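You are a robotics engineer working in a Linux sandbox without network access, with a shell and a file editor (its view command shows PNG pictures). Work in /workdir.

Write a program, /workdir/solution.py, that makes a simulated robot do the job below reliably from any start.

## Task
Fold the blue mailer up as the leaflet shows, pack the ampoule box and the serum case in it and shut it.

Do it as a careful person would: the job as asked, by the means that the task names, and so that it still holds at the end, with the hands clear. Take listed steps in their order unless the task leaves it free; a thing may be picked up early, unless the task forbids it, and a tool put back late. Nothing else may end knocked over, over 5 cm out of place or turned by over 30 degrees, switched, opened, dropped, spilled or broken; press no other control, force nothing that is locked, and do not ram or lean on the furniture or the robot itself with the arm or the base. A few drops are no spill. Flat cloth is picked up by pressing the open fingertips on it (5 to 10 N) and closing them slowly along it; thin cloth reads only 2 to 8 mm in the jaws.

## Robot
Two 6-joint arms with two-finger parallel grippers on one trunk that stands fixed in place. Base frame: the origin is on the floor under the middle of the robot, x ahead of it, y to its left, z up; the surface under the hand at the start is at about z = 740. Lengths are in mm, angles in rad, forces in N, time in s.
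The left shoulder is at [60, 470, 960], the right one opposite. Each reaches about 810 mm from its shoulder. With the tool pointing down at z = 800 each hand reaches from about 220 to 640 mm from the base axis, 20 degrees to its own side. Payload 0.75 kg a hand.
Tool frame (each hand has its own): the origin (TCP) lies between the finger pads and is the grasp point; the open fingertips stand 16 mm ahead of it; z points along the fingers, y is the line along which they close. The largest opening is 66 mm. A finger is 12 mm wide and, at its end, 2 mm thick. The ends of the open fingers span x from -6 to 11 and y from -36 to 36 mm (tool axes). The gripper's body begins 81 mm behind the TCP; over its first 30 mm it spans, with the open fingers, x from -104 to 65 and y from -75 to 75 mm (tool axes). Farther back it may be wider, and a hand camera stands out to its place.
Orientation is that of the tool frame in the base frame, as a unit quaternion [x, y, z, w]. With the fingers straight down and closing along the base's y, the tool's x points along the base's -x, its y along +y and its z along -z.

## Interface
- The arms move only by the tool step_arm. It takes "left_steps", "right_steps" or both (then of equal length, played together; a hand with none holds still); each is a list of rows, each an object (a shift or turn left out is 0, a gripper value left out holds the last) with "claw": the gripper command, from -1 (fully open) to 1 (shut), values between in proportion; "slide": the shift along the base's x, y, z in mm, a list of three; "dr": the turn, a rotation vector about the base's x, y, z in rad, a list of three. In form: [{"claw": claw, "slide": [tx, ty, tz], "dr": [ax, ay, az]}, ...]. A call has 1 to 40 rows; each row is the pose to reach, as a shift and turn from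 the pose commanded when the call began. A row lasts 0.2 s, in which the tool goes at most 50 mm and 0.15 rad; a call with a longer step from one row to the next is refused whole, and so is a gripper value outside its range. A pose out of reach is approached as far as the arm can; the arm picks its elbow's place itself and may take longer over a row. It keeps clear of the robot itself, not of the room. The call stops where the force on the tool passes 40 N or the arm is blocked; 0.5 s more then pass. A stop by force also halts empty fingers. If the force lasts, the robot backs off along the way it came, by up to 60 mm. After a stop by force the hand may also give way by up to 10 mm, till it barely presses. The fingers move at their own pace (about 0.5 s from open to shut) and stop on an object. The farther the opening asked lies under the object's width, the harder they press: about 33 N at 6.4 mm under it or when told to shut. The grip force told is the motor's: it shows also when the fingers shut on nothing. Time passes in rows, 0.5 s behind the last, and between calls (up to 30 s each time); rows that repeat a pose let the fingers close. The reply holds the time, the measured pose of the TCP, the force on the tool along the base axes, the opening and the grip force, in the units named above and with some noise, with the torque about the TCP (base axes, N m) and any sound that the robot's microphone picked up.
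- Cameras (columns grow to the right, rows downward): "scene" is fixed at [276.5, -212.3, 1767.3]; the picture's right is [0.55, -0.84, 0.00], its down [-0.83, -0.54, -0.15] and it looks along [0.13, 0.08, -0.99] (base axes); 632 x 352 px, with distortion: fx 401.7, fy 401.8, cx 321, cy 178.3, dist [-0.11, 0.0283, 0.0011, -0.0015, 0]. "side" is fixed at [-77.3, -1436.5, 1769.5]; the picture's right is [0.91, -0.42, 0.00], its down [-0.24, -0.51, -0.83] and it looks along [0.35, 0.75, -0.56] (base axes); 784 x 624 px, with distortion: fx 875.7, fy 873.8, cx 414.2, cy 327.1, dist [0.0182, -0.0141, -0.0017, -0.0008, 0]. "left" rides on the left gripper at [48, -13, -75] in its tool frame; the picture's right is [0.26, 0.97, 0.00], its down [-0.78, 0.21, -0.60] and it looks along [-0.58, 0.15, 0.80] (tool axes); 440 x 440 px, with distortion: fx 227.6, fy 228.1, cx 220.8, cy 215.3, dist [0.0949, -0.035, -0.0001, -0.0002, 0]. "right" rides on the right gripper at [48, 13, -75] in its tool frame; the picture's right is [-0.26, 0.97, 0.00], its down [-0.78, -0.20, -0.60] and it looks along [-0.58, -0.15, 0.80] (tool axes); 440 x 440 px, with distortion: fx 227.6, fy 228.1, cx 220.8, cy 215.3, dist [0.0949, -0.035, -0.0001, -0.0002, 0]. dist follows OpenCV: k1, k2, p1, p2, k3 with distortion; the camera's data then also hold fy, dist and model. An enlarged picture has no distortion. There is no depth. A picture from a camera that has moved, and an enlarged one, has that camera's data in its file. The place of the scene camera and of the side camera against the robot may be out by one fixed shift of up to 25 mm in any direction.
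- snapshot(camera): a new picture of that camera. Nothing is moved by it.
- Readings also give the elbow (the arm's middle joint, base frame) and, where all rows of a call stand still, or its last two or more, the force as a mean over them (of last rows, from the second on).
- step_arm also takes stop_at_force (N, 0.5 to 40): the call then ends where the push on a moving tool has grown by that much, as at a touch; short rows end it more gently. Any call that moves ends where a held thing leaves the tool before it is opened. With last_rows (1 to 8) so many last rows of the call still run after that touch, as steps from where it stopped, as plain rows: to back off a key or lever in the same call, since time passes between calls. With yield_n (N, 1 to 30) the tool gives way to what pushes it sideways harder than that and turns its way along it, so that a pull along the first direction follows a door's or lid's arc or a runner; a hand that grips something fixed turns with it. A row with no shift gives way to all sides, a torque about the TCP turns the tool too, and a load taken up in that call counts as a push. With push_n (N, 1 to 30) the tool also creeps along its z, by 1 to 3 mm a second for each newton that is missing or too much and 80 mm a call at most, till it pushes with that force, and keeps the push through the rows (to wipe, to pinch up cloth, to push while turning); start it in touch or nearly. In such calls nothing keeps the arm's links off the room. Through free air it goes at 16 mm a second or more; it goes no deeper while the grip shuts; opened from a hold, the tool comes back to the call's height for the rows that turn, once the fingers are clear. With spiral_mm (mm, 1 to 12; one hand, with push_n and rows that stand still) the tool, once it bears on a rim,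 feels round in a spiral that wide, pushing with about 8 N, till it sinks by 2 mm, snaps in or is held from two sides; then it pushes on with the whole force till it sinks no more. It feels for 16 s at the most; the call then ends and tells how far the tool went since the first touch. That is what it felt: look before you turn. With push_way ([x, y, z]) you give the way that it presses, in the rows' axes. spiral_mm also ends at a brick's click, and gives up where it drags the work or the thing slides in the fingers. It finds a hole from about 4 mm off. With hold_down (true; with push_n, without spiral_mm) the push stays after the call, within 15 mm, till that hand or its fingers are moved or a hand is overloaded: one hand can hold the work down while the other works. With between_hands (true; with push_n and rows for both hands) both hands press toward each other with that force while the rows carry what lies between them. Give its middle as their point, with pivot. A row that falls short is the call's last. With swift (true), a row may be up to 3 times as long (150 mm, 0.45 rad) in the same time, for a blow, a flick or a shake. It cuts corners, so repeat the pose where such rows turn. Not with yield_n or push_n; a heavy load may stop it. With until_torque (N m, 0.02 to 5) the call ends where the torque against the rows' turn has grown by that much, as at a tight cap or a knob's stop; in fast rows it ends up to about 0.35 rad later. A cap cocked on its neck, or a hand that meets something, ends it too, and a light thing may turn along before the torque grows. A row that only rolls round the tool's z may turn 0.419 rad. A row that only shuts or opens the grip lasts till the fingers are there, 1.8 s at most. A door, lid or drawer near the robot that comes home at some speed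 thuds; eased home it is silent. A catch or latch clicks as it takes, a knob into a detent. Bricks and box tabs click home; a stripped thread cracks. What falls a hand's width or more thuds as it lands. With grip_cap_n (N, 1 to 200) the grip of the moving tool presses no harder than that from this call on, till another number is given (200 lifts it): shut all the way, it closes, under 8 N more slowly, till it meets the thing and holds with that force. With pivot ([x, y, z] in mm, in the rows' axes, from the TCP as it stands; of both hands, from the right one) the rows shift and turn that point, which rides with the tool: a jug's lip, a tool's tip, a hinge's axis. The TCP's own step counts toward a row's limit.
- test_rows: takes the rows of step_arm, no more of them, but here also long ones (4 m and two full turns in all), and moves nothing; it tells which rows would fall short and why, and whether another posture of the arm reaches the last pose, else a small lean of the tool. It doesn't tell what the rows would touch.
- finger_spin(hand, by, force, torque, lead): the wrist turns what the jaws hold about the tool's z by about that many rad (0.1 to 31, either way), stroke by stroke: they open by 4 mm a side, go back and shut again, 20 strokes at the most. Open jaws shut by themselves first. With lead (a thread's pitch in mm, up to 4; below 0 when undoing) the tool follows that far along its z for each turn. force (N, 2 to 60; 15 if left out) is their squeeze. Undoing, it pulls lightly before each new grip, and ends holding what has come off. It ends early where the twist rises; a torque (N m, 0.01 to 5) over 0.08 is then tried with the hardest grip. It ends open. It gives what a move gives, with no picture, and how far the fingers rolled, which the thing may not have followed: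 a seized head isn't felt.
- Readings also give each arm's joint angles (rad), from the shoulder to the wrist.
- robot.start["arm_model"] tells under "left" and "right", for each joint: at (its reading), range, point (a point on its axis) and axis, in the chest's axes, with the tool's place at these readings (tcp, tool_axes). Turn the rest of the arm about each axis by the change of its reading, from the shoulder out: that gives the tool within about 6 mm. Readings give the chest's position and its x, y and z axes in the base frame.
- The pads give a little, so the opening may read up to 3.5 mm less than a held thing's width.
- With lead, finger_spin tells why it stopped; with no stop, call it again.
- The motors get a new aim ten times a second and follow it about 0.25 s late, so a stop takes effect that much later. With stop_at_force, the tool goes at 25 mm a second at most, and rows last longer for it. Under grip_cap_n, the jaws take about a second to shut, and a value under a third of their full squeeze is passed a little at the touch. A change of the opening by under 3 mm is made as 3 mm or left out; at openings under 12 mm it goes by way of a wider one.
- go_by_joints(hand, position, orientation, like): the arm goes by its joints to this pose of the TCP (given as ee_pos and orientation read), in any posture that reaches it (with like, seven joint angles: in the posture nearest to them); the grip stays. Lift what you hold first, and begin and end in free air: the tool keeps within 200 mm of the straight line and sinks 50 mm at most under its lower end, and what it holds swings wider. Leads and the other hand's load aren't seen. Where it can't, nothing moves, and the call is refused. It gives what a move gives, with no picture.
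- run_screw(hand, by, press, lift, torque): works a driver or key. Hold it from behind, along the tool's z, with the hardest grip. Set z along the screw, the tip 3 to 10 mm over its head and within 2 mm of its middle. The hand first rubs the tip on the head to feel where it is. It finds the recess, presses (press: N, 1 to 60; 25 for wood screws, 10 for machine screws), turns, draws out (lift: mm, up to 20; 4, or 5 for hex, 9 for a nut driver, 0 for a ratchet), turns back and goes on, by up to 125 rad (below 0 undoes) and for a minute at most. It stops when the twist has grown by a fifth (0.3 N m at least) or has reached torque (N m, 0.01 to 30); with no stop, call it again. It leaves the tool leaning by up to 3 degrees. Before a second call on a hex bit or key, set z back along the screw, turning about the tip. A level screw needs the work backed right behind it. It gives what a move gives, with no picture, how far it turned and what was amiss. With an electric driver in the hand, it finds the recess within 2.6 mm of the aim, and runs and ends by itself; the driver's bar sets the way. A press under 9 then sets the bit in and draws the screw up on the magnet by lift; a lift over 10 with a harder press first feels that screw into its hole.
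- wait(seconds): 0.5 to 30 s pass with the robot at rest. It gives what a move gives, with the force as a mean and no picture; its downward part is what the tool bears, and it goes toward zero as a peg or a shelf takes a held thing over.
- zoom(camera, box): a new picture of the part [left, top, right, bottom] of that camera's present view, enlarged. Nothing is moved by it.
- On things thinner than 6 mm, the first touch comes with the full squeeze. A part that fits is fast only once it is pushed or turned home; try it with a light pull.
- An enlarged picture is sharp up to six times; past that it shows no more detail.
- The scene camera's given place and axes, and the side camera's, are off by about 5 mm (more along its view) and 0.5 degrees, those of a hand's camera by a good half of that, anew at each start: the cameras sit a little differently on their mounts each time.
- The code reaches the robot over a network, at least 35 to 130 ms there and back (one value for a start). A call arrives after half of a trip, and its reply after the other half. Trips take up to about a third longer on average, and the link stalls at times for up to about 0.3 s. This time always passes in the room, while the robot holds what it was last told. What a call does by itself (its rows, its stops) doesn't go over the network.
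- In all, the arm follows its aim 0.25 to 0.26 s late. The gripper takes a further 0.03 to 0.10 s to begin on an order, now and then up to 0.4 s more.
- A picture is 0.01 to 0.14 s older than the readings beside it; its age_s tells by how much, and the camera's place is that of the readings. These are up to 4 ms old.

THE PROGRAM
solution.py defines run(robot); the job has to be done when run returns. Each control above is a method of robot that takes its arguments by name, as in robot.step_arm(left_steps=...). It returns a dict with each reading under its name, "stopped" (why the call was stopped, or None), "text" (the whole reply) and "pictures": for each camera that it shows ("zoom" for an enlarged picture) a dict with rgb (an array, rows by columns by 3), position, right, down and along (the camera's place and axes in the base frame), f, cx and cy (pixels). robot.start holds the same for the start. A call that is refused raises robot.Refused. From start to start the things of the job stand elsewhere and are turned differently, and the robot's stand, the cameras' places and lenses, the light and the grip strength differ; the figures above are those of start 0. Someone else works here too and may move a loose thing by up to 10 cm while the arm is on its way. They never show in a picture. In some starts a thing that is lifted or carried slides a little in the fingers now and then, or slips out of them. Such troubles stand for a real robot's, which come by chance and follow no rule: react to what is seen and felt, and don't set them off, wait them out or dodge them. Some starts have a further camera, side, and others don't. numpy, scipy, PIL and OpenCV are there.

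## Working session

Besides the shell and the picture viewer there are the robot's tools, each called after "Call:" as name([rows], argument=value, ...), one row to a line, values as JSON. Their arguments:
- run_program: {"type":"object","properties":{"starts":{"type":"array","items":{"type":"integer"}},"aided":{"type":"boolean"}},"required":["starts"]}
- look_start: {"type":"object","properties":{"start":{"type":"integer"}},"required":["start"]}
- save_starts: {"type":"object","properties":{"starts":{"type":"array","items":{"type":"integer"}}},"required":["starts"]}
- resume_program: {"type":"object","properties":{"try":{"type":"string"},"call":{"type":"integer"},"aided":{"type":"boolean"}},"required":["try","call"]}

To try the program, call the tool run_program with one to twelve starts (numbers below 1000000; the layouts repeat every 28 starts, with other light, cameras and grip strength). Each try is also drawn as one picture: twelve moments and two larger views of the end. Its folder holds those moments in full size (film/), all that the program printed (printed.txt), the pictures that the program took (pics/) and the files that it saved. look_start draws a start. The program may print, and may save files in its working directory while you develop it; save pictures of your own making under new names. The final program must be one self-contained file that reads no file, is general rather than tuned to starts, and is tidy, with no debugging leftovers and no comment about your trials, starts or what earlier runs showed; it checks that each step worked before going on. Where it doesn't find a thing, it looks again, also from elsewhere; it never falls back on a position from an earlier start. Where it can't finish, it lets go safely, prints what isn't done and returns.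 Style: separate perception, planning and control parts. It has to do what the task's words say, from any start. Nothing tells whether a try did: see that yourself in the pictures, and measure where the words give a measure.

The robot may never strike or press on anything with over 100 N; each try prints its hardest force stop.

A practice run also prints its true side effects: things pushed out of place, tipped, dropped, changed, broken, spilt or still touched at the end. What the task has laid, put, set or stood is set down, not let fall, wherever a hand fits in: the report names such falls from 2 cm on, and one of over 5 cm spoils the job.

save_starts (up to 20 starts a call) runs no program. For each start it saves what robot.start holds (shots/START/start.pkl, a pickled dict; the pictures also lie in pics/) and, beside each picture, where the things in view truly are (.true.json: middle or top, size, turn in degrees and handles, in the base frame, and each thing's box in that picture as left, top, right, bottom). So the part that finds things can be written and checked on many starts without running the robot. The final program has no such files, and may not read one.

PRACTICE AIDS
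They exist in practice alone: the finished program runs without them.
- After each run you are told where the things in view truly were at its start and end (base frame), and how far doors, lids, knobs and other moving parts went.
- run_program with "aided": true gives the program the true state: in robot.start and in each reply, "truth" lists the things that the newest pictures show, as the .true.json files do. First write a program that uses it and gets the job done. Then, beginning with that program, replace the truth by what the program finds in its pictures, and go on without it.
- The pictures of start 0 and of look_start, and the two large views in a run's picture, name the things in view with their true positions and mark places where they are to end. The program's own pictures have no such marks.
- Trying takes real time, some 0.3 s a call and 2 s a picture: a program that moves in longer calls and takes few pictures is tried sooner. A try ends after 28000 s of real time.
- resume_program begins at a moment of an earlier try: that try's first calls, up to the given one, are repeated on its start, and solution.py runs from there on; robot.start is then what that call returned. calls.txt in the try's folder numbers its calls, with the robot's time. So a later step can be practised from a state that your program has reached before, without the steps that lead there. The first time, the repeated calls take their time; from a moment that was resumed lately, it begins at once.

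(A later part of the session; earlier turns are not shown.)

```bash
cd /workdir/dev; cat base.py rig.py
```

```text
import math
import numpy as np
import cv2
from scipy.spatial.transform import Rotation as Rot
from scipy.optimize import least_squares

HANDS = ('left', 'right')
SIDE = {'left': 1.0, 'right': -1.0}
UP = np.array([0.0, 0.0, 1.0])
DOWN_R = np.diag([-1.0, 1.0, -1.0])
rad, deg = math.radians, math.degrees


def unit(v):
    v = np.asarray(v, float)
    return v / np.linalg.norm(v)


def rot(axis, angle):
    return Rot.from_rotvec(unit(axis) * angle).as_matrix()


def rotvec(R):
    return Rot.from_matrix(R).as_rotvec()


def frame(R=None, p=None):
    T = np.eye(4)
    if R is not None:
        T[:3, :3] = R
    if p is not None:
        T[:3, 3] = p
    return T


def inv(T):
    return frame(T[:3, :3].T, -T[:3, :3].T @ T[:3, 3])


def apply(T, pts):
    return np.asarray(pts, float) @ T[:3, :3].T + T[:3, 3]


def shifted(T, d):
    return frame(T[:3, :3], T[:3, 3] + np.asarray(d, float))


def turn_about(point, axis, angle):
    R = rot(axis, angle)
    point = np.asarray(point, float)
    return frame(R, point - R @ point)


def blend(A, B, t):
    R = Rot.from_rotvec(rotvec(B[:3, :3] @ A[:3, :3].T) * t).as_matrix() @ A[:3, :3]
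    return frame(R, A[:3, 3] + t * (B[:3, 3] - A[:3, 3]))


def gap(A, B):
    return np.linalg.norm(A[:3, 3] - B[:3, 3]), np.linalg.norm(rotvec(A[:3, :3] @ B[:3, :3].T))


def axes(z, y):
    """Tool rotation with the fingers along z, closing as nearly as possible along y."""
    z = unit(z)
    x = unit(np.cross(y, z))
    return np.column_stack([x, np.cross(z, x), z])


def wrap(a):
    return (a + math.pi) % (2 * math.pi) - math.pi


class Kinematics:
    """Closed-form model of one arm: yaw, two pitches and a spherical wrist."""
    LOW = np.array([-3.054, -1.815, 0.035, -3.054, -1.832, -3.054])
    HIGH = np.array([3.054, 1.221, 3.106, 3.054, 2.199, 3.054])
    TO_TOOL = np.array([[0.0, 0, 1], [0, 1, 0], [-1, 0, 0]])

    def __init__(self, hand, shoulder=None):
        self.sign = np.array([-SIDE[hand], 1, 1, -SIDE[hand], 1, -SIDE[hand]])
        self.shoulder = np.array([60.0, 470.0 * SIDE[hand], 960.0]) if shoulder is None else np.array(shoulder)
        self.upper, self.bend, self.fore, self.tool = math.hypot(60, 300), math.atan2(60, 300), 300.0, 199.7

    def links(self, q):
        a = q * self.sign
        R1 = rot(UP, a[0])
        elbow = self.shoulder + R1 @ rot([0, 1, 0], a[1] + self.bend) @ [0, 0, self.upper]
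        R3 = R1 @ rot([0, 1, 0], a[1] + a[2] - math.pi / 2)
        wrist = elbow + R3[:, 0] * self.fore
        R = R3 @ rot([1, 0, 0], a[3]) @ rot([0, 1, 0], a[4]) @ rot([1, 0, 0], a[5]) @ self.TO_TOOL
        return elbow, wrist, frame(R, wrist + R[:, 2] * self.tool)

    def forward(self, q):
        return self.links(q)[2]

    def solutions(self, T):
        w = T[:3, 3] - T[:3, 2] * self.tool - self.shoulder
        r, d = math.hypot(w[0], w[1]), np.linalg.norm(w)
        if d >= self.upper + self.fore - 0.5 or d < 60:
            return []
        lift = math.acos((self.upper ** 2 + d * d - self.fore ** 2) / (2 * self.upper * d))
        knee = math.acos((self.upper ** 2 + self.fore ** 2 - d * d) / (2 * self.upper * self.fore))
        a0 = math.atan2(w[1], w[0])
        a1 = math.atan2(r, w[2]) - lift - self.bend
        a2 = math.pi - knee + self.bend
        M = (rot(UP, a0) @ rot([0, 1, 0], a1 + a2 - math.pi / 2)).T @ T[:3, :3] @ self.TO_TOOL.T
        out = []
        for s in (1, -1):
            a4 = s * math.acos(np.clip(M[0, 0], -1, 1))
            a3 = math.atan2(s * M[1, 0], -s * M[2, 0])
            a5 = math.atan2(s * M[0, 1], s * M[0, 2])
            out.append(np.array([a0, a1, a2, a3, a4, a5]) * self.sign)
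        return out

    def margin(self, q):
        return float(np.min(np.minimum(q - self.LOW, self.HIGH - q)))

    def follow(self, q, poses):
        """Joint path along the poses from q; None where it leaves the reach or jumps."""
        out = []
        for T in poses:
            found = [q + wrap(s - q) for s in self.solutions(T)]
            if not found:
                return None
            q = min(found, key=lambda s: np.abs(s - q).sum())
            out.append(q)
        return np.array(out)


class Camera:
    def __init__(self, pic):
        self.rgb = pic['rgb']
        self.T = frame(Rot.from_matrix(np.column_stack([pic['right'], pic['down'], pic['along']])).as_matrix(), pic['position'])
        self.K = np.array([[pic['f'], 0, pic['cx']], [0, pic.get('fy', pic['f']), pic['cy']], [0, 0, 1.0]])
        self.dist = np.array(pic.get('dist', np.zeros(5)), float)

    def project(self, pts):
        c = apply(inv(self.T), np.atleast_2d(pts))
        return self.pixels(c)

    def pixels(self, c):
        z = np.maximum(c[:, 2], 1e-3)
        x, y = c[:, 0] / z, c[:, 1] / z
        k1, k2, p1, p2, k3 = self.dist
        r2 = np.minimum(x * x + y * y, 2.2)
        g = 1 + r2 * (k1 + r2 * (k2 + r2 * k3))
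        u = x * g + 2 * p1 * x * y + p2 * (r2 + 2 * x * x)
        v = y * g + p1 * (r2 + 2 * y * y) + 2 * p2 * x * y
        return np.column_stack([self.K[0, 0] * u + self.K[0, 2], self.K[1, 1] * v + self.K[1, 2]])

    def rays(self, px):
        n = cv2.undistortPoints(np.asarray(px, float).reshape(-1, 1, 2), self.K, self.dist).reshape(-1, 2)
        return np.column_stack([n, np.ones(len(n))]) @ self.T[:3, :3].T

    def on_plane(self, px, z):
        d = self.rays(px)
        return self.T[:3, 3] + d * ((z - self.T[2, 3]) / d[:, 2])[:, None]


class Unreachable(Exception):
    pass


def line(A, B, step=30.0, turn=0.12):
    d, a = gap(A, B)
    n = max(1, math.ceil(d / step), math.ceil(a / turn))
    return [blend(A, B, (i + 1) / n) for i in range(n)]


def polyline(A, poses, step=30.0, turn=0.12):
    out = []
    for B in poses:
        out += line(A, B, step, turn)
        A = B
    return out


class Rig:
    """Both arms.  aim: joints wanted; cmd: pose commanded, which leads the aim by sag and friction."""
    FRICTION = np.array([2.5, 18.0, 9.0, 4.0, 4.0, 4.0]) / 1000
    SAG = np.array([0.0, -22.0, -3.0, 0.0, 0.0, 0.0]) / 1000

    def __init__(self, robot):
        self.robot = robot
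        self.now = robot.start
        self.kin = {h: Kinematics(h) for h in HANDS}
        self.cmd = {h: self.pose(h) for h in HANDS}
        self.aim = {h: self.joints(h) for h in HANDS}
        self.bias = {h: self.SAG.copy() for h in HANDS}
        self.way = {h: np.zeros(6) for h in HANDS}
        self.views = {k: Camera(robot.start['pictures'][k] if k in robot.start['pictures'] else robot.snapshot(camera=k)['pictures'][k]) for k in ('scene', 'side')}

    def pose(self, h):
        return frame(Rot.from_quat(self.now[h + '_orientation']).as_matrix(), self.now[h + '_ee_pos'])

    def joints(self, h):
        return np.delete(np.array(self.now[h + '_joint angles']), 2)

    def target(self, h):
        return self.kin[h].forward(self.aim[h])

    def force(self, h):
        return np.array(self.now.get(h + '_mean force', self.now[h + '_wrist_force']))

    def lead(self, h):
        return self.bias[h] + self.way[h] * self.FRICTION

    def rows(self, h, poses, claw=None):
        """Rows (joints aimed at, friction state, pose to command, claw) that take the hand along the poses."""
        qs = self.kin[h].follow(self.aim[h], poses)
        if qs is None or min(self.kin[h].margin(q) for q in qs) < 0.01:
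            raise Unreachable('%s hand' % h)
        out, last, way = [], self.aim[h], self.way[h]
        for i, q in enumerate(qs):
            way = np.clip(way + (q - last) / 0.002, -1, 1)
            out.append((q, way, self.kin[h].forward(q + self.bias[h] + way * self.FRICTION), claw[i] if isinstance(claw, list) else claw))
            last = q
        return out

    def play(self, plans, **opts):
        n = max(len(p) for p in plans.values())
        plans = {h: p + [p[-1]] * (n - len(p)) for h, p in plans.items()}
        last, fine = dict(self.cmd), {h: [] for h in plans}
        for i in range(n):
            parts = max(len(line(last[h], p[i][2], 49.0, 0.148)) for h, p in plans.items())
            for h, p in plans.items():
                fine[h] += [(p[i][0], p[i][1], blend(last[h], p[i][2], (k + 1) / parts), p[i][3]) for k in range(parts)]
                last[h] = p[i][2]
        for i in range(0, len(next(iter(fine.values()))), 40):
            args = {}
            for h, p in fine.items():
                args[h + '_steps'] = [dict(slide=(T[:3, 3] - self.cmd[h][:3, 3]).tolist(), dr=rotvec(T[:3, :3] @ self.cmd[h][:3, :3].T).tolist(), **({} if claw is None else {'claw': float(claw)})) for _, _, T, claw in p[i:i + 40]]
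            self.now = self.robot.step_arm(**args, **opts)
            for h, p in fine.items():
                self.aim[h], self.way[h], self.cmd[h], _ = p[i:i + 40][-1]
            if self.now['stopped']:
                for h in fine:
                    self.aim[h], self.cmd[h] = self.joints(h), self.pose(h)
                return self.now['stopped']

    def plan(self, h, poses, step=30.0, turn=0.12, claw=None):
        return self.rows(h, polyline(self.target(h), poses if isinstance(poses, list) else [poses], step, turn), claw)

    def move(self, h, poses, step=30.0, turn=0.12, claw=None, hold=0, **opts):
        p = self.plan(h, poses, step, turn, claw)
        return self.play({h: p + [p[-1]] * hold}, **opts)

    def learn(self, h, gain=0.7):
        """After a move through free air: take what is left of the joint error into the bias."""
        self.bias[h] = np.clip(self.bias[h] + gain * (self.aim[h] - self.joints(h)), -0.06, 0.06)

    def jump(self, h, T, q=None):
        args = {} if q is None else {'like': np.insert(q, 2, 0.0).tolist()}
        self.now = self.robot.go_by_joints(hand=h, position=T[:3, 3].tolist(), orientation=Rot.from_matrix(T[:3, :3]).as_quat().tolist(), **args)
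        self.cmd[h], self.aim[h] = T, self.joints(h)

    def snap(self, name):
        return Camera(self.robot.snapshot(camera=name)['pictures'][name])

    def zoom(self, name, pts, pad=0):
        cam = self.views[name]
        px = cam.project(pts)
        H, W = cam.rgb.shape[:2]
        lo, hi = px.min(0) - pad, px.max(0) + pad
        box = [int(max(0, lo[0])), int(max(0, lo[1])), int(min(W, hi[0] + 1)), int(min(H, hi[1] + 1))]
        return Camera(self.robot.zoom(camera=name, box=box)['pictures']['zoom'])
```

```bash
cd /workdir/dev; cat model.py see.py dbg.py mk.py last.sh off.py
```

```text
TABLE_Z = 740.0
BOARD = 3.0
BLUE, CUT, CLEAR = 0, 1, 2


class Panel:
    """One stiff panel of the blank, in the flat blank's frame: X to the right, Y towards the lid, Z up."""

    def __init__(self, parent, hinge, outward, outline, holes=()):
        self.parent, self.outward = parent, np.array([*outward, 0.0])
        self.hinge = np.array([*hinge, BOARD / 2])
        self.axis = np.cross(self.outward, UP)
        self.rings = [np.array(r, float) for r in (outline, *holes)]
        self.corner = self.rings[0].min(0) - 2
        self.mask = np.zeros((np.ptp(self.rings[0], axis=0)[::-1] * 4 + 16).astype(int), np.uint8)
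        for k, ring in enumerate(self.rings):
            cv2.fillPoly(self.mask, [np.round(((ring - self.corner) * 4 - 0.5) * 16).astype(np.int32)], int(k == 0), shift=4)
        points, tangents = [], []
        for ring in self.rings:
            for a, b in zip(ring, np.roll(ring, -1, 0)):
                n = int(np.linalg.norm(b - a) / 4)
                for t in (np.arange(n) + 0.5) / max(n, 1):
                    for z in (0.0, BOARD):
                        points.append([*(a + t * (b - a)), z])
                        tangents.append([*unit(b - a), 0.0])
        self.points, self.tangents = np.array(points), np.array(tangents)

    def covers(self, xy):
        i = np.clip(((xy - self.corner) * 4), 0, np.array(self.mask.shape[::-1]) - 1).astype(int)
        return self.mask[i[:, 1], i[:, 0]] > 0


def build_blank():
    def both(half):
        return half + [(-x, y) for x, y in half[::-1]]

    def flip(points, sx, sy=1):
        return [(sx * x, sy * y) for x, y in points]

    slot = [(85.1, 18.7), (89.6, 18.7), (89.6, 43.6), (85.1, 43.6)]
    ear = [(90, 62.6), (143, 62.9), (145.9, 65.9), (145.9, 102.6), (121.5, 116.6), (90, 118.7)]
    wing = [(82, 123.6), (90.2, 124.7), (101.1, 131.2), (112, 141.6), (123.5, 156), (134.8, 172.7), (134.8, 211), (82, 229.9)]
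    tab = [(221.6, 18.9), (224.8, 21.5), (224.8, 40.7), (221.6, 43.3)]
    panels = {
        'base': Panel(None, (0, 0), (1, 0), both([(93.2, -59.3), (93.2, 59.3)]), [flip(slot, a, b) for a in (1, -1) for b in (1, -1)]),
        'front': Panel('base', (0, -59.3), (0, -1), both([(91.3, -59.3), (91.3, -120.9), (11, -120.9), (9.5, -115.4), (5.5, -111.4), (0.1, -110)])),
        'back': Panel('base', (0, 59.3), (0, 1), both([(91.3, 59.3), (91.3, 121.1)])),
        'lid': Panel('back', (0, 120.2), (0, 1), both([(83.3, 120.2), (83.3, 236.2)])),
        'tuck': Panel('lid', (0, 234.8), (0, 1), both([(78, 234.8), (77.9, 267.2), (76.5, 276.1), (71.6, 284.1), (63.8, 289.3), (55, 291)]))}
    for hand in HANDS:
        s = -SIDE[hand]
        panels[hand + ' front ear'] = Panel('front', (s * 89.8, 0), (s, 0), flip(ear, s, -1))
        panels[hand + ' back ear'] = Panel('back', (s * 89.8, 0), (s, 0), flip(ear, s))
        panels[hand + ' wing'] = Panel('lid', (s * 81.8, 0), (s, 0), flip(wing, s))
        panels[hand + ' outer'] = Panel('base', (s * 93.2, 0), (s, 0), flip([(93.2, -60.7), (156.1, -60.7), (156.1, 60.7), (93.2, 60.7)], s))
        panels[hand + ' top'] = Panel(hand + ' outer', (s * 154.6, 0), (s, 0), flip([(154.6, -56.6), (161.4, -56.6), (161.4, 56.6), (154.6, 56.6)], s))
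        panels[hand + ' inner'] = Panel(hand + ' top', (s * 161.4, 0), (s, 0),
                                        flip([(161.4, -56.5), (221.6, -53.5)] + flip(tab, 1, -1)[::-1] + tab + [(221.6, 53.5), (161.4, 56.5)], s))
    return panels


PANELS = build_blank()


class Mailer:
    """Where the mailer lies (T) and how far each crease is folded (degrees, 0 is flat)."""

    def __init__(self, T, angles=None):
        self.T = T
        self.angles = dict(angles or {n: 0.0 for n in PANELS})

    def folded(self, changes):
        return Mailer(self.T, {**self.angles, **changes})

    def frames(self):
        out = {}
        for name, p in PANELS.items():
            out[name] = self.T if p.parent is None else out[p.parent] @ turn_about(p.hinge, p.axis, rad(self.angles[name]))
        return out

    def cast(self, eye, rays):
        """What each ray from the eye meets first (BLUE, CUT or CLEAR), and at what multiple of its length."""
        kind, depth = np.full(len(rays), CLEAR), np.full(len(rays), np.inf)
        for name, T in self.frames().items():
            o, d = apply(inv(T), eye), rays @ T[:3, :3]
            dz = np.where(np.abs(d[:, 2]) < 1e-6, 1e-6, d[:, 2])
            for k, z in enumerate(np.linspace(BOARD, 0, 4)[::1 if o[2] > BOARD / 2 else -1]):
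                t = (z - o[2]) / dz
                hit = (t > 0) & (t < depth) & PANELS[name].covers(o[:2] + d[:, :2] * t[:, None])
                kind[hit], depth[hit] = (CUT if k else BLUE), t[hit]
        return kind, depth


def sample(image, px):
    px = np.asarray(px, np.float32)
    return cv2.remap(image, px[..., 0], px[..., 1], cv2.INTER_LINEAR, borderMode=cv2.BORDER_CONSTANT, borderValue=np.nan)


class View:
    """A picture prepared for finding the borders of the mailer's blue faces."""

    def __init__(self, cam):
        self.cam = cam
        rgb = cv2.GaussianBlur(cam.rgb.astype(np.float32), (0, 0), 0.7)
        self.tint = rgb[..., 2] - rgb[..., 0]
        self.blue = self.tint / (rgb[..., 2] + rgb[..., 0] + 16)
        dark = ((rgb.max(2) < 85) & (np.abs(self.blue) < 0.16)).astype(np.uint8)
        self.robot = cv2.dilate(cv2.morphologyEx(dark, cv2.MORPH_OPEN, np.ones((7, 7))), np.ones((5, 5))).astype(np.float32)

    def borders(self, mailer, T):
        """Visible border points of the model seen from T: panel names, flat points, pixels, normals out of the blue."""
        frames, cam = mailer.frames(), self.cam
        names = np.concatenate([[n] * len(p.points) for n, p in PANELS.items()])
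        flat = np.vstack([p.points for p in PANELS.values()])
        at = apply(inv(T), np.vstack([apply(frames[n], p.points) for n, p in PANELS.items()]))
        along = np.vstack([p.tangents @ frames[n][:3, :3].T for n, p in PANELS.items()]) @ T[:3, :3]
        px = cam.pixels(at)
        size = np.array(cam.rgb.shape[1::-1])
        keep = (at[:, 2] > 20) & (np.hypot(at[:, 0], at[:, 1]) < 1.4 * at[:, 2]) & (px > 3).all(1) & (px < size - 4).all(1)
        names, flat, at, along, px = names[keep], flat[keep], at[keep], along[keep], px[keep]
        across = np.cross(at, along)
        across /= np.linalg.norm(across, axis=1, keepdims=True)
        normal = cam.pixels(at + along * 0.2) - px
        normal = normal[:, ::-1] * [1, -1] / (np.linalg.norm(normal, axis=1, keepdims=True) + 1e-9)
        normal *= np.sign(((cam.pixels(at + across * 0.2) - px) * normal).sum(1))[:, None]
        pixel = np.maximum(at[:, 2] / cam.K[0, 0], 0.3)[:, None]
        kinds, depths = zip(*(mailer.cast(T[:3, 3], (at + across * pixel * k) @ T[:3, :3].T) for k in (-2.0, -0.7, 0.7, 2.0)))
        blue = np.array(kinds) == BLUE
        near = np.minimum(depths[1], depths[2]) > 1 - 6 / np.linalg.norm(at, axis=1)
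        keep = (blue[0] == blue[1]) & (blue[2] == blue[3]) & (blue[1] != blue[2]) & near
        normal *= np.where(blue[1], 1, -1)[:, None]
        return names[keep], flat[keep], px[keep], normal[keep]

    def match(self, px, normal, reach):
        """How far along each normal the blue ends, and whether such an end is seen."""
        s = np.arange(-reach - 3, reach + 3.1, 0.5)
        at = px[:, None] + normal[:, None] * s[None, :, None]
        blue, robot = sample(self.blue, at), sample(self.robot, at)
        fall = np.nan_to_num(blue[:, :-6] - blue[:, 6:])
        fall[(blue[:, :-6] < 0.2) | (blue[:, 6:] > 0.24) | ~(robot[:, 6:] < 0.5)] = 0
        i = np.clip(np.argmax(fall * (1 - 0.4 * (s[3:-3] / (reach + 1)) ** 2), axis=1), 3, fall.shape[1] - 4)
        rows = np.arange(len(px))[:, None]
        window = i[:, None] + 3 + np.arange(-5, 6)
        step = np.maximum(np.nan_to_num(blue[rows, window[:, :-1]] - blue[rows, window[:, 1:]]), 0) ** 2
        where = (step * (s[window[:, :-1]] + 0.25)).sum(1) / (step.sum(1) + 1e-9)
        return where, fall[rows[:, 0], i] > 0.1


def fit_borders(views, state, spread, reaches):
    """Parameters x with state(x) = (mailer, camera poses) that lay the model's borders on the pictures' borders.

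    Returns x, its covariance, and for each panel the counts of border points in plain view and of those that fit."""
    x, spread = np.zeros(len(spread)), np.asarray(spread, float)
    for reach in reaches:
        mailer, poses = state(x)
        found, counts = [], {n: np.zeros(2) for n in PANELS}
        for view, T in zip(views, poses):
            names, flat, px, normal = view.borders(mailer, T)
            where, seen = view.match(px, normal, reach) if len(px) else (np.zeros(0), np.zeros(0, bool))
            found.append((names[seen], flat[seen], (px + normal * where[:, None])[seen], normal[seen]))
            if len(px):
                plain = sample(view.robot, px[:, None])[:, 0] < 0.5
                for n in PANELS:
                    counts[n] += [((names == n) & plain).sum(), ((names == n) & seen & (np.abs(where) < 1.8)).sum()]

        def misses(x):
            mailer, poses = state(x)
            frames, out = mailer.frames(), []
            for view, T, (names, flat, goal, normal) in zip(views, poses, found):
                at = np.zeros_like(flat)
                for n in PANELS:
                    at[names == n] = apply(inv(T) @ frames[n], flat[names == n])
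                out.append(((view.cam.pixels(at) - goal) * normal).sum(1))
            return np.concatenate(out)

        r = misses(x)
        J = np.column_stack([(misses(x + d * 1e-3) - r) / 1e-3 for d in np.diag(spread)])
        z, dz = x / spread, np.zeros(len(x))
        for soft in np.geomspace(reach / 2, max(0.7, reach / 8), 5):
            w = 0.5 / (1 + ((r + J @ dz) / soft) ** 2) ** 2 / max(1.0, soft) ** 2
            H = J.T @ (J * w[:, None]) + np.eye(len(x))
            dz = -np.linalg.solve(H, J.T @ (w * r) + z)
        x = (z + dz) * spread
    return x, np.linalg.inv(H) * np.outer(spread, spread), counts


def nudge(x):
    return frame(Rot.from_rotvec(x[3:6]).as_matrix(), x[:3])

import pickle, base64, sys, traceback
np.set_printoptions(precision=1, suppress=True, linewidth=200)
TRUTH = {}
FILM = []
CALLS = []
MARKS = {}
class Spy:
    def __init__(self, robot):
        self._r = robot; self.start = robot.start; self.Refused = robot.Refused
        self.n = RESUME['n'] if RESUME else 0
    def __getattr__(self, name):
        def call(**k):
            self.n += 1
            r = getattr(self._r, name)(**k)
            for t in r.get('truth', []): TRUTH[t['name'].replace('blue mailer ', '')] = t
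            return r
        return call
def make_rig(robot):
    rig = Rig(robot)
    for t in robot.start.get('truth', []): TRUTH[t['name'].replace('blue mailer ', '')] = t
    if RESUME:
        rig.__dict__.update(pickle.loads(RESUME['rig']))
    return rig
def mark(rig, tag, **extra):
    rig.now = rig.robot.wait(seconds=0.5)
    MARKS[tag] = dict(n=rig.robot.n, rig=pickle.dumps({k: v for k, v in rig.__dict__.items() if k in ('cmd', 'aim', 'claw', 'bias', 'drag', 'way', 'slip', 'true')}), extra=extra)
    dump('marks', MARKS); print('MARK', tag, rig.robot.n)
def true_frame(rig):
    t = TRUTH['blue mailer']
    return frame(rot(UP, rad(t['yaw'])), [t['centre'][0], t['centre'][1], 740.0])
def short(n):
    return ''.join(w[0] for w in n.split()).upper()
def state(rig, tag='', snap=True):
    th = {}
    for cam in (('scene', 'side') if snap else ()):
        th.update({t['name'].replace('blue mailer ', ''): t for t in rig.robot.snapshot(camera=cam).get('truth', [])})
    if not snap: th = {t['name'].replace('blue mailer ', ''): t for t in rig.now.get('truth', [])}
    s = ' '.join('%s=%d' % (short(n), round(t['now'])) for n, t in sorted(th.items()) if 'now' in t and abs(t['now']) >= 1)
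    m = th.get('blue mailer')
    print('[%s] t=%.0f' % (tag, rig.now['time']), (m['centre'], m['yaw'], m['tilt']) if m else '', s)
def arm(rig, h, tag=''):
    T = rig.pose(h)
    print('  %s %s p' % (tag, h), T[:3, 3], 'err', T[:3, 3] - rig.target(h)[:3, 3], 'rot', np.degrees(rotvec(T[:3, :3] @ rig.target(h)[:3, :3].T)), 'F', rig.force(h), 'op', rig.now[h + '_opening'], rig.now['stopped'] or '', extra(rig.now))
def extra(r):
    keep = [l for l in r['text'].split('\n') if not any(l.startswith(k) for k in ('time', 'left_', 'right_', 'chest', 'left joints', 'right joints'))]
    return ' | '.join(keep)
def dump(name, obj):
    pickle.dump(obj, open(name + '.pkl', 'wb'))
def camdict(c):
    return dict(rgb=c.rgb, T=c.T, K=c.K, dist=c.dist)
def run(robot):
    f = open('log.txt', 'w'); old = sys.stdout; sys.stdout = f
    try:
        main(Spy(robot))
    except Exception:
        traceback.print_exc(file=f); print('EXC', traceback.format_exc()[-300:], file=old)
    finally:
        sys.stdout = old; f.close()
def at_tip(tip, R, opening=0.0, finger=0):
    return frame(R, np.asarray(tip, float) - R @ [2.5, finger * (opening / 2 + 1), 16])
def tip_of(T, opening=0.0, finger=0):
    return apply(T, [2.5, finger * (opening / 2 + 1), 16])
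def lean(d, a):
    return -UP * math.cos(rad(a)) + unit(d) * math.sin(rad(a))
def film(rgb, tag):
    im = cv2.resize(np.ascontiguousarray(rgb[:, :, ::-1]), (int(320 * rgb.shape[1] / rgb.shape[0]), 320), interpolation=cv2.INTER_AREA)
    x = max(0, (im.shape[1] - 400) // 2); im = np.ascontiguousarray(im[:, x:x + 400]); im = np.pad(im, ((0, 0), (0, 400 - im.shape[1]), (0, 0)))
    cv2.putText(im, tag, (5, 20), 0, 0.6, (0, 255, 255), 2); FILM.append(im)
    ims = FILM + [0 * im] * (-len(FILM) % 4)
    cv2.imwrite('sheet.png', np.vstack([np.hstack(ims[i:i + 4]) for i in range(0, len(ims), 4)]))
def look(rig, p, w=200, tag='', cam='side'):
    if cam in HANDS:
        z = rig.snap(cam)
    else:
        c = rig.views[cam]
        z = rig.zoom(cam, [p + c.T[:3, 0] * w * a * 0.8 * c.rgb.shape[1] / c.rgb.shape[0] + c.T[:3, 1] * w * b * 0.8 for a in (-1, 1) for b in (-1, 1)])
    film(z.rgb, tag)
    return z
def rep(rig, h, M, tag, o=0, f=0):
    print(' ', tag, h[0], 'tip', apply(inv(M), tip_of(rig.pose(h), o, f)), 'aim', apply(inv(M), tip_of(rig.target(h), o, f)), 'F', M[:3,:3].T @ rig.force(h), 'q5 %.2f' % rig.joints(h)[4], 'op', rig.now[h + '_opening'], rig.now['stopped'] or '', extra(rig.now))
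#!/usr/bin/env python3
"""mk.py exp.py [run mark] : assemble solution.py for development"""
import sys,pickle,glob,py_compile
files=open('/workdir/dev/parts.txt').read().split()
src=''.join(open('/workdir/dev/'+f).read() for f in files)
res=None
if len(sys.argv)>2:
    d=glob.glob('/workdir/runs/%03d_*'%int(sys.argv[2]))[0]
    res=pickle.load(open(d+'/marks.pkl','rb'))[sys.argv[3]]
    print('try',d.split('/')[-1],'call',res['n'])
src+='\nimport pickle\nRESUME = pickle.loads(%r)\n'%pickle.dumps(res)
src+=open('/workdir/dev/dbg.py').read()+open('/workdir/dev/'+sys.argv[1]).read()
open('/workdir/solution.py','w').write(src); py_compile.compile('/workdir/solution.py',doraise=True); print('ok')
#!/bin/bash
cd /workdir; d=$(ls -d runs/* | tail -1); echo $d; cat $d/log.txt; [ -f $d/sheet.png ] && cp $d/sheet.png tmp/a.png; true
import sys,pickle,glob,os
for f in open('/workdir/dev/parts.txt').read().split(): exec(open('/workdir/dev/'+f).read())
np.set_printoptions(precision=1, suppress=True, linewidth=200)
def mkcam(d):
    c=Camera.__new__(Camera); c.rgb,c.T,c.K,c.dist=d['rgb'],d['T'].copy(),d['K'],d['dist']; return c
def load(p): return pickle.load(open(p,'rb'))
def rectify(c,M,x0,x1,y0,y1,s,z=3):
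    X,Y=np.meshgrid(np.arange(x0,x1,1/s),np.arange(y1,y0,-1/s))
    px=c.project(apply(M,np.column_stack([X.ravel(),Y.ravel(),np.full(X.size,z)]))).astype(np.float32)
    return cv2.remap(c.rgb,px[:,0].reshape(X.shape),px[:,1].reshape(X.shape),cv2.INTER_CUBIC)
def save(n,im): cv2.imwrite('/workdir/tmp/'+n+'.png',np.ascontiguousarray(im[:,:,::-1]))
def overlay(view,mailer,T,scale=1):
    im=cv2.resize(view.cam.rgb,None,fx=scale,fy=scale,interpolation=cv2.INTER_CUBIC)
    names,flat,px,nrm=view.borders(mailer,T)
    if len(px):
        w,ok=view.match(px,nrm,3)
        for p,o,d in zip(px,ok,w): cv2.circle(im,tuple(np.round((p+.5)*scale-.5).astype(int)),1,(255,255,0) if o and abs(d)<1.8 else (255,0,0),-1)
    return im
def grid(ims,n):
    ims=ims+[0*ims[0]]*(-len(ims)%n); return np.vstack([np.hstack(ims[i:i+n]) for i in range(0,len(ims),n)])
```

View /workdir/start0/pics/000_scene.png

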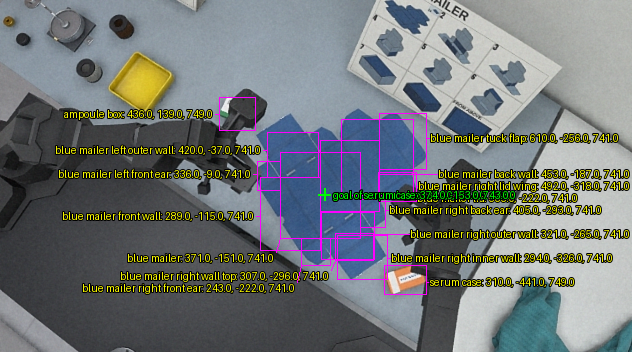

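View /workdir/start0/pics/000_side.png

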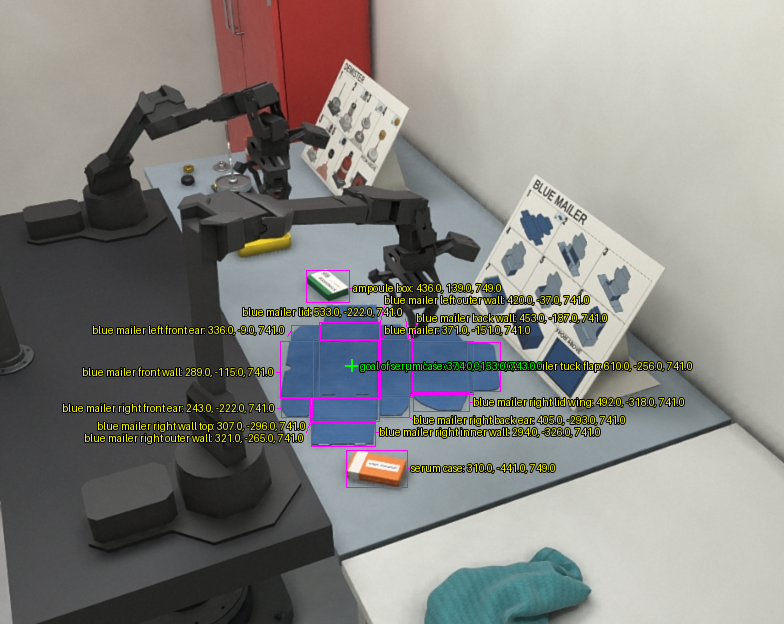

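```bash
cd /workdir/dev; cat e5.py; echo ------; cat e6.py; echo -----; cat e7.py; echo ----; cat e8.py; ls ../runs ../tmp; cat ../shots/0/pics/*scene*.true.json | head -120
```

```text
def main(robot):
    rig = make_rig(robot)
    state(rig); M = true_frame(rig)
    X, Y = M[:3, 0], M[:3, 1]
    h = 'right'
    log = []
    def r(tag, h='right', o=66, f=0):
        q = rig.joints(h); qc = rig.kin[h].follow(q, [rig.cmd[h]])[0]
        log.append(dict(h=h, q=q, qc=qc, F=rig.force(h), Tq=rig.now[h + '_ft_torque']))
        print(tag, 'tip', apply(inv(M), tip_of(rig.pose(h), o, f)), 'aim', apply(inv(M), tip_of(rig.target(h), o, f)), 'F', M[:3,:3].T @ rig.force(h), 'e', np.round((q - rig.aim[h]) * 1000), rig.now['stopped'] or '')
    RL = rig.target('left')[:3, :3]
    for z in (-9, -12):
        rig.move('left', at_tip(apply(M, [-36, -20, z]), RL), 10); r('L', 'left', 0)
    RR = axes(lean(-X, 30), -X)
    P = lambda x, z: at_tip(apply(M, [x, -88, z]), RR, 66, -1)
    rig.move(h, P(156, 25), claw=-1); rig.learn(h)
    for z in (8, 5, 3, 2, 1, 0, -1, -2, -3, 0):
        rig.move(h, P(156, z), 5); r('down', f=-1)
    for x in range(154, 141, -2):
        rig.move(h, P(x, 0), 5); r('in', f=-1)
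    look(rig, None, cam=h, tag='in'); state(rig)
    mark(rig, 'in')
    for a in (3, 6, 10, 15, 20, 30):
        rig.move(h, P(90 + 53 * math.cos(rad(a)), 53 * math.sin(rad(a))), 3); r(a, f=-1)
        look(rig, None, cam=h, tag=str(a)); state(rig)
    dump('log', log)
------

def main(robot):
    rig = make_rig(robot)
    M = true_frame(rig)
    for h in HANDS: rig.jump(h, shifted(rig.pose(h), [0, 0, 10]))
    X, Y = M[:3, 0], M[:3, 1]
    log = []
    def r(tag, h='right', o=66, f=0):
        q = rig.joints(h); qc = rig.kin[h].follow(q, [rig.cmd[h]])[0]
        log.append(dict(h=h, q=q, qc=qc, F=rig.force(h), Tq=rig.now[h + '_ft_torque'], tag=tag))
        print(tag, 'tip', apply(inv(M), tip_of(rig.pose(h), o, f)), 'aim', apply(inv(M), tip_of(rig.target(h), o, f)), 'F', M[:3,:3].T @ rig.force(h), 'e', np.round((q - rig.aim[h]) * 1000), rig.now[h + '_opening'], rig.now[h + '_finger_force'], rig.now['stopped'] or '')
    # stiffness on the bare table
    h = 'left'; RL = axes(lean(X, 20), -X)
    P = lambda x, y, z: at_tip(apply(M, [-150 + x, 220 + y, z]), RL)
    rig.move(h, P(0, 0, 30), claw=1); rig.learn(h); rig.move(h, P(0, 0, 2), 10)
    for h_way in [0]:
        way = rig.way[h].copy()
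        for d in [(0,0,0),(-2,0,-4),(-4,0,-8),(-6,0,-12),(-9,0,-12),(-12,0,-12),(-12,-4,-12),(-12,-8,-12),(-12,-8,-16),(-8,-4,-16),(-8,2,-16)]:
            rows = rig.plan(h, P(*d), 50); q = rows[-1][0]
            rig.play({h: [(q, way, rig.kin[h].forward(q + rig.bias[h] + way * rig.FRICTION), None)] * 3}); r('K', h, 0)
    rig.move(h, P(0, 0, 40))
    rig.move(h, at_tip(apply(M, [-30, -20, 30]), RL)); rig.learn(h)
    rig.move(h, at_tip(apply(M, [-30, -20, 4]), RL), 10); r('L', h, 0)
    for k in (5, 10, 15):
        rig.move(h, at_tip(apply(M, [-30 - 0.8 * k, -20 - .3 * k, 4 - k]), RL), 10); r('L', h, 0)
    state(rig); M = true_frame(rig)
    h = 'right'
    RR = axes(lean(-X, 10), -X)
    P = lambda x, z: at_tip(apply(M, [x, -85, z]), RR, 66, -1)
    rig.move(h, P(151, 25), claw=-1); rig.learn(h)
    for z in (8, 4, 2, 1, 0):
        rig.move(h, P(151, z), 5); r('down', f=-1)
    mark(rig, 'in')
    look(rig, None, cam=h, tag='down')
    rig.move(h, rig.target(h), claw=1, hold=5, grip_cap_n=3); r('closed', o=rig.now['right_opening'], f=-1)
    look(rig, None, cam=h, tag='in'); state(rig)
    T0 = rig.target(h)
    for a in (3, 6, 10, 15, 20, 30):
        rig.move(h, shifted(T0, X * 55 * (math.cos(rad(a)) - 1) + UP * 55 * math.sin(rad(a))), 2); r(a, o=rig.now['right_opening'], f=-1)
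        look(rig, None, cam=h, tag=str(a)); state(rig)
    dump('log', log)
-----

def main(robot):
    rig = make_rig(robot)
    state(rig); M = true_frame(rig)
    X, Y = M[:3, 0], M[:3, 1]
    h = 'right'
    def r(tag):
        rep(rig, h, M, tag, 66, -1); look(rig, None, cam=h, tag=tag); state(rig, tag)
    def up(dz, n, F=5):
        rig.now = robot.step_arm(right_steps=[dict(slide=[0, 0, dz * (i + 1) / n]) for i in range(n)], push_n=F, push_way=(-X).tolist())
    for k, (dz, n) in enumerate([(1, 6), (2, 6), (3, 6), (3, 6), (4, 6), (5, 6), (6, 6), (8, 8)]):
        up(dz, n); r('up%d' % k)
----

def main(robot):
    rig = make_rig(robot)
    state(rig); M = true_frame(rig)
    X, Y = M[:3, 0], M[:3, 1]
    h = 'right'
    def r(tag, o=66, f=-1, pic=True):
        rep(rig, h, M, tag, o, f); state(rig, tag)
        if pic: look(rig, None, cam=h, tag=tag)
    for a in (15, 20, 25, 30):
        t = X * -math.sin(rad(a)) + UP * math.cos(rad(a)); n = -(X * math.cos(rad(a)) + UP * math.sin(rad(a)))
        if a == 30: break
        rig.now = robot.step_arm(right_steps=[dict(slide=(t * 5.5 * (i + 1) / 4).tolist()) for i in range(4)], push_n=5, push_way=n.tolist())
        r('lift%d' % a, pic=False)
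    rig.now = robot.step_arm(right_steps=[dict(slide=(-n * 30 * (i + 1) / 6).tolist()) for i in range(6)])
    r('off')
    RR = axes(lean(-X, 25), -X)
    def arc(a, r): return at_tip(apply(M, [90 + r * math.cos(rad(a)), -88, 1.5 + r * math.sin(rad(a))]), RR, 66, -1)
    rig.jump(h, shifted(rig.pose(h), [0, 0, 20]))
    rig.move(h, arc(20, 80)); rig.learn(h)
    rig.move(h, arc(3, 70), 8); rig.learn(h); rig.move(h, arc(0.7, 66), 3); r('low')
    rig.move(h, arc(0.7, 50), 3); r('under')
    rig.move(h, arc(10, 45), 3); r('under')
    rig.move(h, arc(25, 42), 3); r('under')
    mark(rig, 'under')
    RR = axes(lean(-X, 25), -X)
    last = 25
    for top in (45, 65, 85, 105, 125, 145):
        if top == 85:
            rig.move(h, arc(10, 65), 8); rig.move(h, at_tip(apply(M, [165, -88, 15]), RR), claw=1)
            def arc(a, r): return at_tip(apply(M, [90 + r * math.cos(rad(a)), -88, 1.5 + r * math.sin(rad(a))]), RR)
            rig.move(h, arc(15, 42), 8)
        rig.move(h, [arc(a, 42) for a in range(last, top + 1, 10)], 5); r(str(top), 0, 0, False)
        rig.move(h, [arc(a, 42) for a in range(top, 4, -10)], 8); r('back', 0, 0)
        last = 5
    rig.now = robot.wait(seconds=30); r('waited', 0, 0)
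    mark(rig, 'ear')
../runs:
002_start0
003_start0
004_start0
005_start0
006_start0
007_start0
008_start9
009_start9
010_start9
011_start9
012_start9
013_start9
014_start9

../tmp:
a.png
all.png
fit8.pkl
leaf.png
{"time_s": 0.0, "things": [{"name": "blue mailer", "centre": [371.0, -151.0, 741.0], "size": [186.0, 118.0, 3.0], "yaw": -114.0, "tilt": 0, "foot_top_z": [740.0, 743.0], "box": [280, 152, 360, 238]}, {"name": "ampoule box", "centre": [436.0, 139.0, 749.0], "size": [95.0, 52.0, 18.0], "yaw": 101.0, "tilt": 0, "foot_top_z": [740.0, 758.0], "box": [219, 97, 255, 130]}, {"name": "blue mailer inside", "top": [374.0, -153.0, 743.0], "size": [142.0, 91.0], "yaw": -114.0}, {"name": "serum case", "centre": [310.0, -441.0, 749.0], "size": [91.0, 51.0, 18.0], "yaw": 141.0, "tilt": 0, "foot_top_z": [740.0, 758.0], "box": [384, 265, 426, 294]}, {"name": "blue mailer right back ear", "centre": [405.0, -293.0, 741.0], "handles": [[393.0, -310.0, 741.0]], "moves": "turns", "axis": [-0.92, 0.4, 0.0], "pivot": [417.0, -270.0, 741.0], "now": 0.0, "shut_open": [90.0, 0.0], "box": [360, 199, 385, 227]}, {"name": "blue mailer right lid wing", "centre": [492.0, -318.0, 741.0], "handles": [[495.0, -343.0, 741.0]], "moves": "turns", "axis": [-0.92, 0.4, 0.0], "pivot": [499.0, -297.0, 741.0], "now": 0.0, "shut_open": [90.0, 0.0], "box": [378, 172, 416, 201]}, {"name": "blue mailer right inner wall", "centre": [294.0, -326.0, 741.0], "handles": [[285.0, -347.0, 741.0]], "moves": "turns", "axis": [-0.92, 0.4, 0.0], "pivot": [306.0, -299.0, 741.0], "now": 0.0, "shut_open": [90.0, 0.0], "box": [337, 235, 387, 279]}, {"name": "blue mailer right wall top", "centre": [307.0, -296.0, 741.0], "moves": "turns", "axis": [-0.92, 0.4, 0.0], "pivot": [309.0, -293.0, 741.0], "now": 0.0, "shut_open": [90.0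, 0.0], "box": [335, 233, 373, 260]}, {"name": "blue mailer right outer wall", "centre": [321.0, -265.0, 741.0], "moves": "turns", "axis": [-0.92, 0.4, 0.0], "pivot": [333.0, -237.0, 741.0], "now": -0.0, "shut_open": [90.0, 0.0], "box": [321, 212, 374, 259]}, {"name": "blue mailer back wall", "centre": [453.0, -187.0, 741.0], "moves": "turns", "axis": [-0.4, -0.92, 0.0], "pivot": [425.0, -175.0, 741.0], "now": -0.0, "shut_open": [90.0, 0.0], "box": [320, 140, 379, 211]}, {"name": "blue mailer lid", "centre": [533.0, -222.0, 741.0], "moves": "turns", "axis": [-0.4, -0.92, 0.0], "pivot": [481.0, -199.0, 741.0], "now": -0.0, "shut_open": [90.0, 0.0], "box": [341, 119, 413, 195]}, {"name": "blue mailer left front ear", "centre": [336.0, -9.0, 741.0], "handles": [[348.0, 8.0, 741.0]], "moves": "turns", "axis": [0.92, -0.4, 0.0], "pivot": [324.0, -33.0, 741.0], "now": -0.0, "shut_open": [90.0, 0.0], "box": [257, 161, 280, 190]}, {"name": "blue mailer right front ear", "centre": [243.0, -222.0, 741.0], "handles": [[239.0, -243.0, 741.0]], "moves": "turns", "axis": [-0.92, 0.4, 0.0], "pivot": [252.0, -197.0, 741.0], "now": -0.0, "shut_open": [90.0, 0.0], "box": [301, 238, 330, 265]}, {"name": "blue mailer front wall", "centre": [289.0, -115.0, 741.0], "moves": "turns", "axis": [0.4, 0.92, 0.0], "pivot": [316.0, -128.0, 741.0], "now": 0.0, "shut_open": [90.0, 0.0], "box": [260, 177, 320, 250]}, {"name": "blue mailer tuck flap", "centre": [610.0, -256.0, 741.0], "handles": [[628.0, -263.0, 741.0]], "moves": "turns", "axis": [-0.4, -0.92, 0.0], "pivot": [586.0, -245.0, 741.0], "now": -0.0, "shut_open": [90.0, 0.0], "box": [379, 113, 426, 169]}, {"name": "blue mailer left outer wall", "centre": [420.0, -37.0, 741.0], "moves": "turns", "axis": [0.92, -0.4, 0.0], "pivot": [408.0, -66.0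, 741.0], "now": -0.0, "shut_open": [90.0, 0.0], "box": [267, 132, 318, 177]}]}
```

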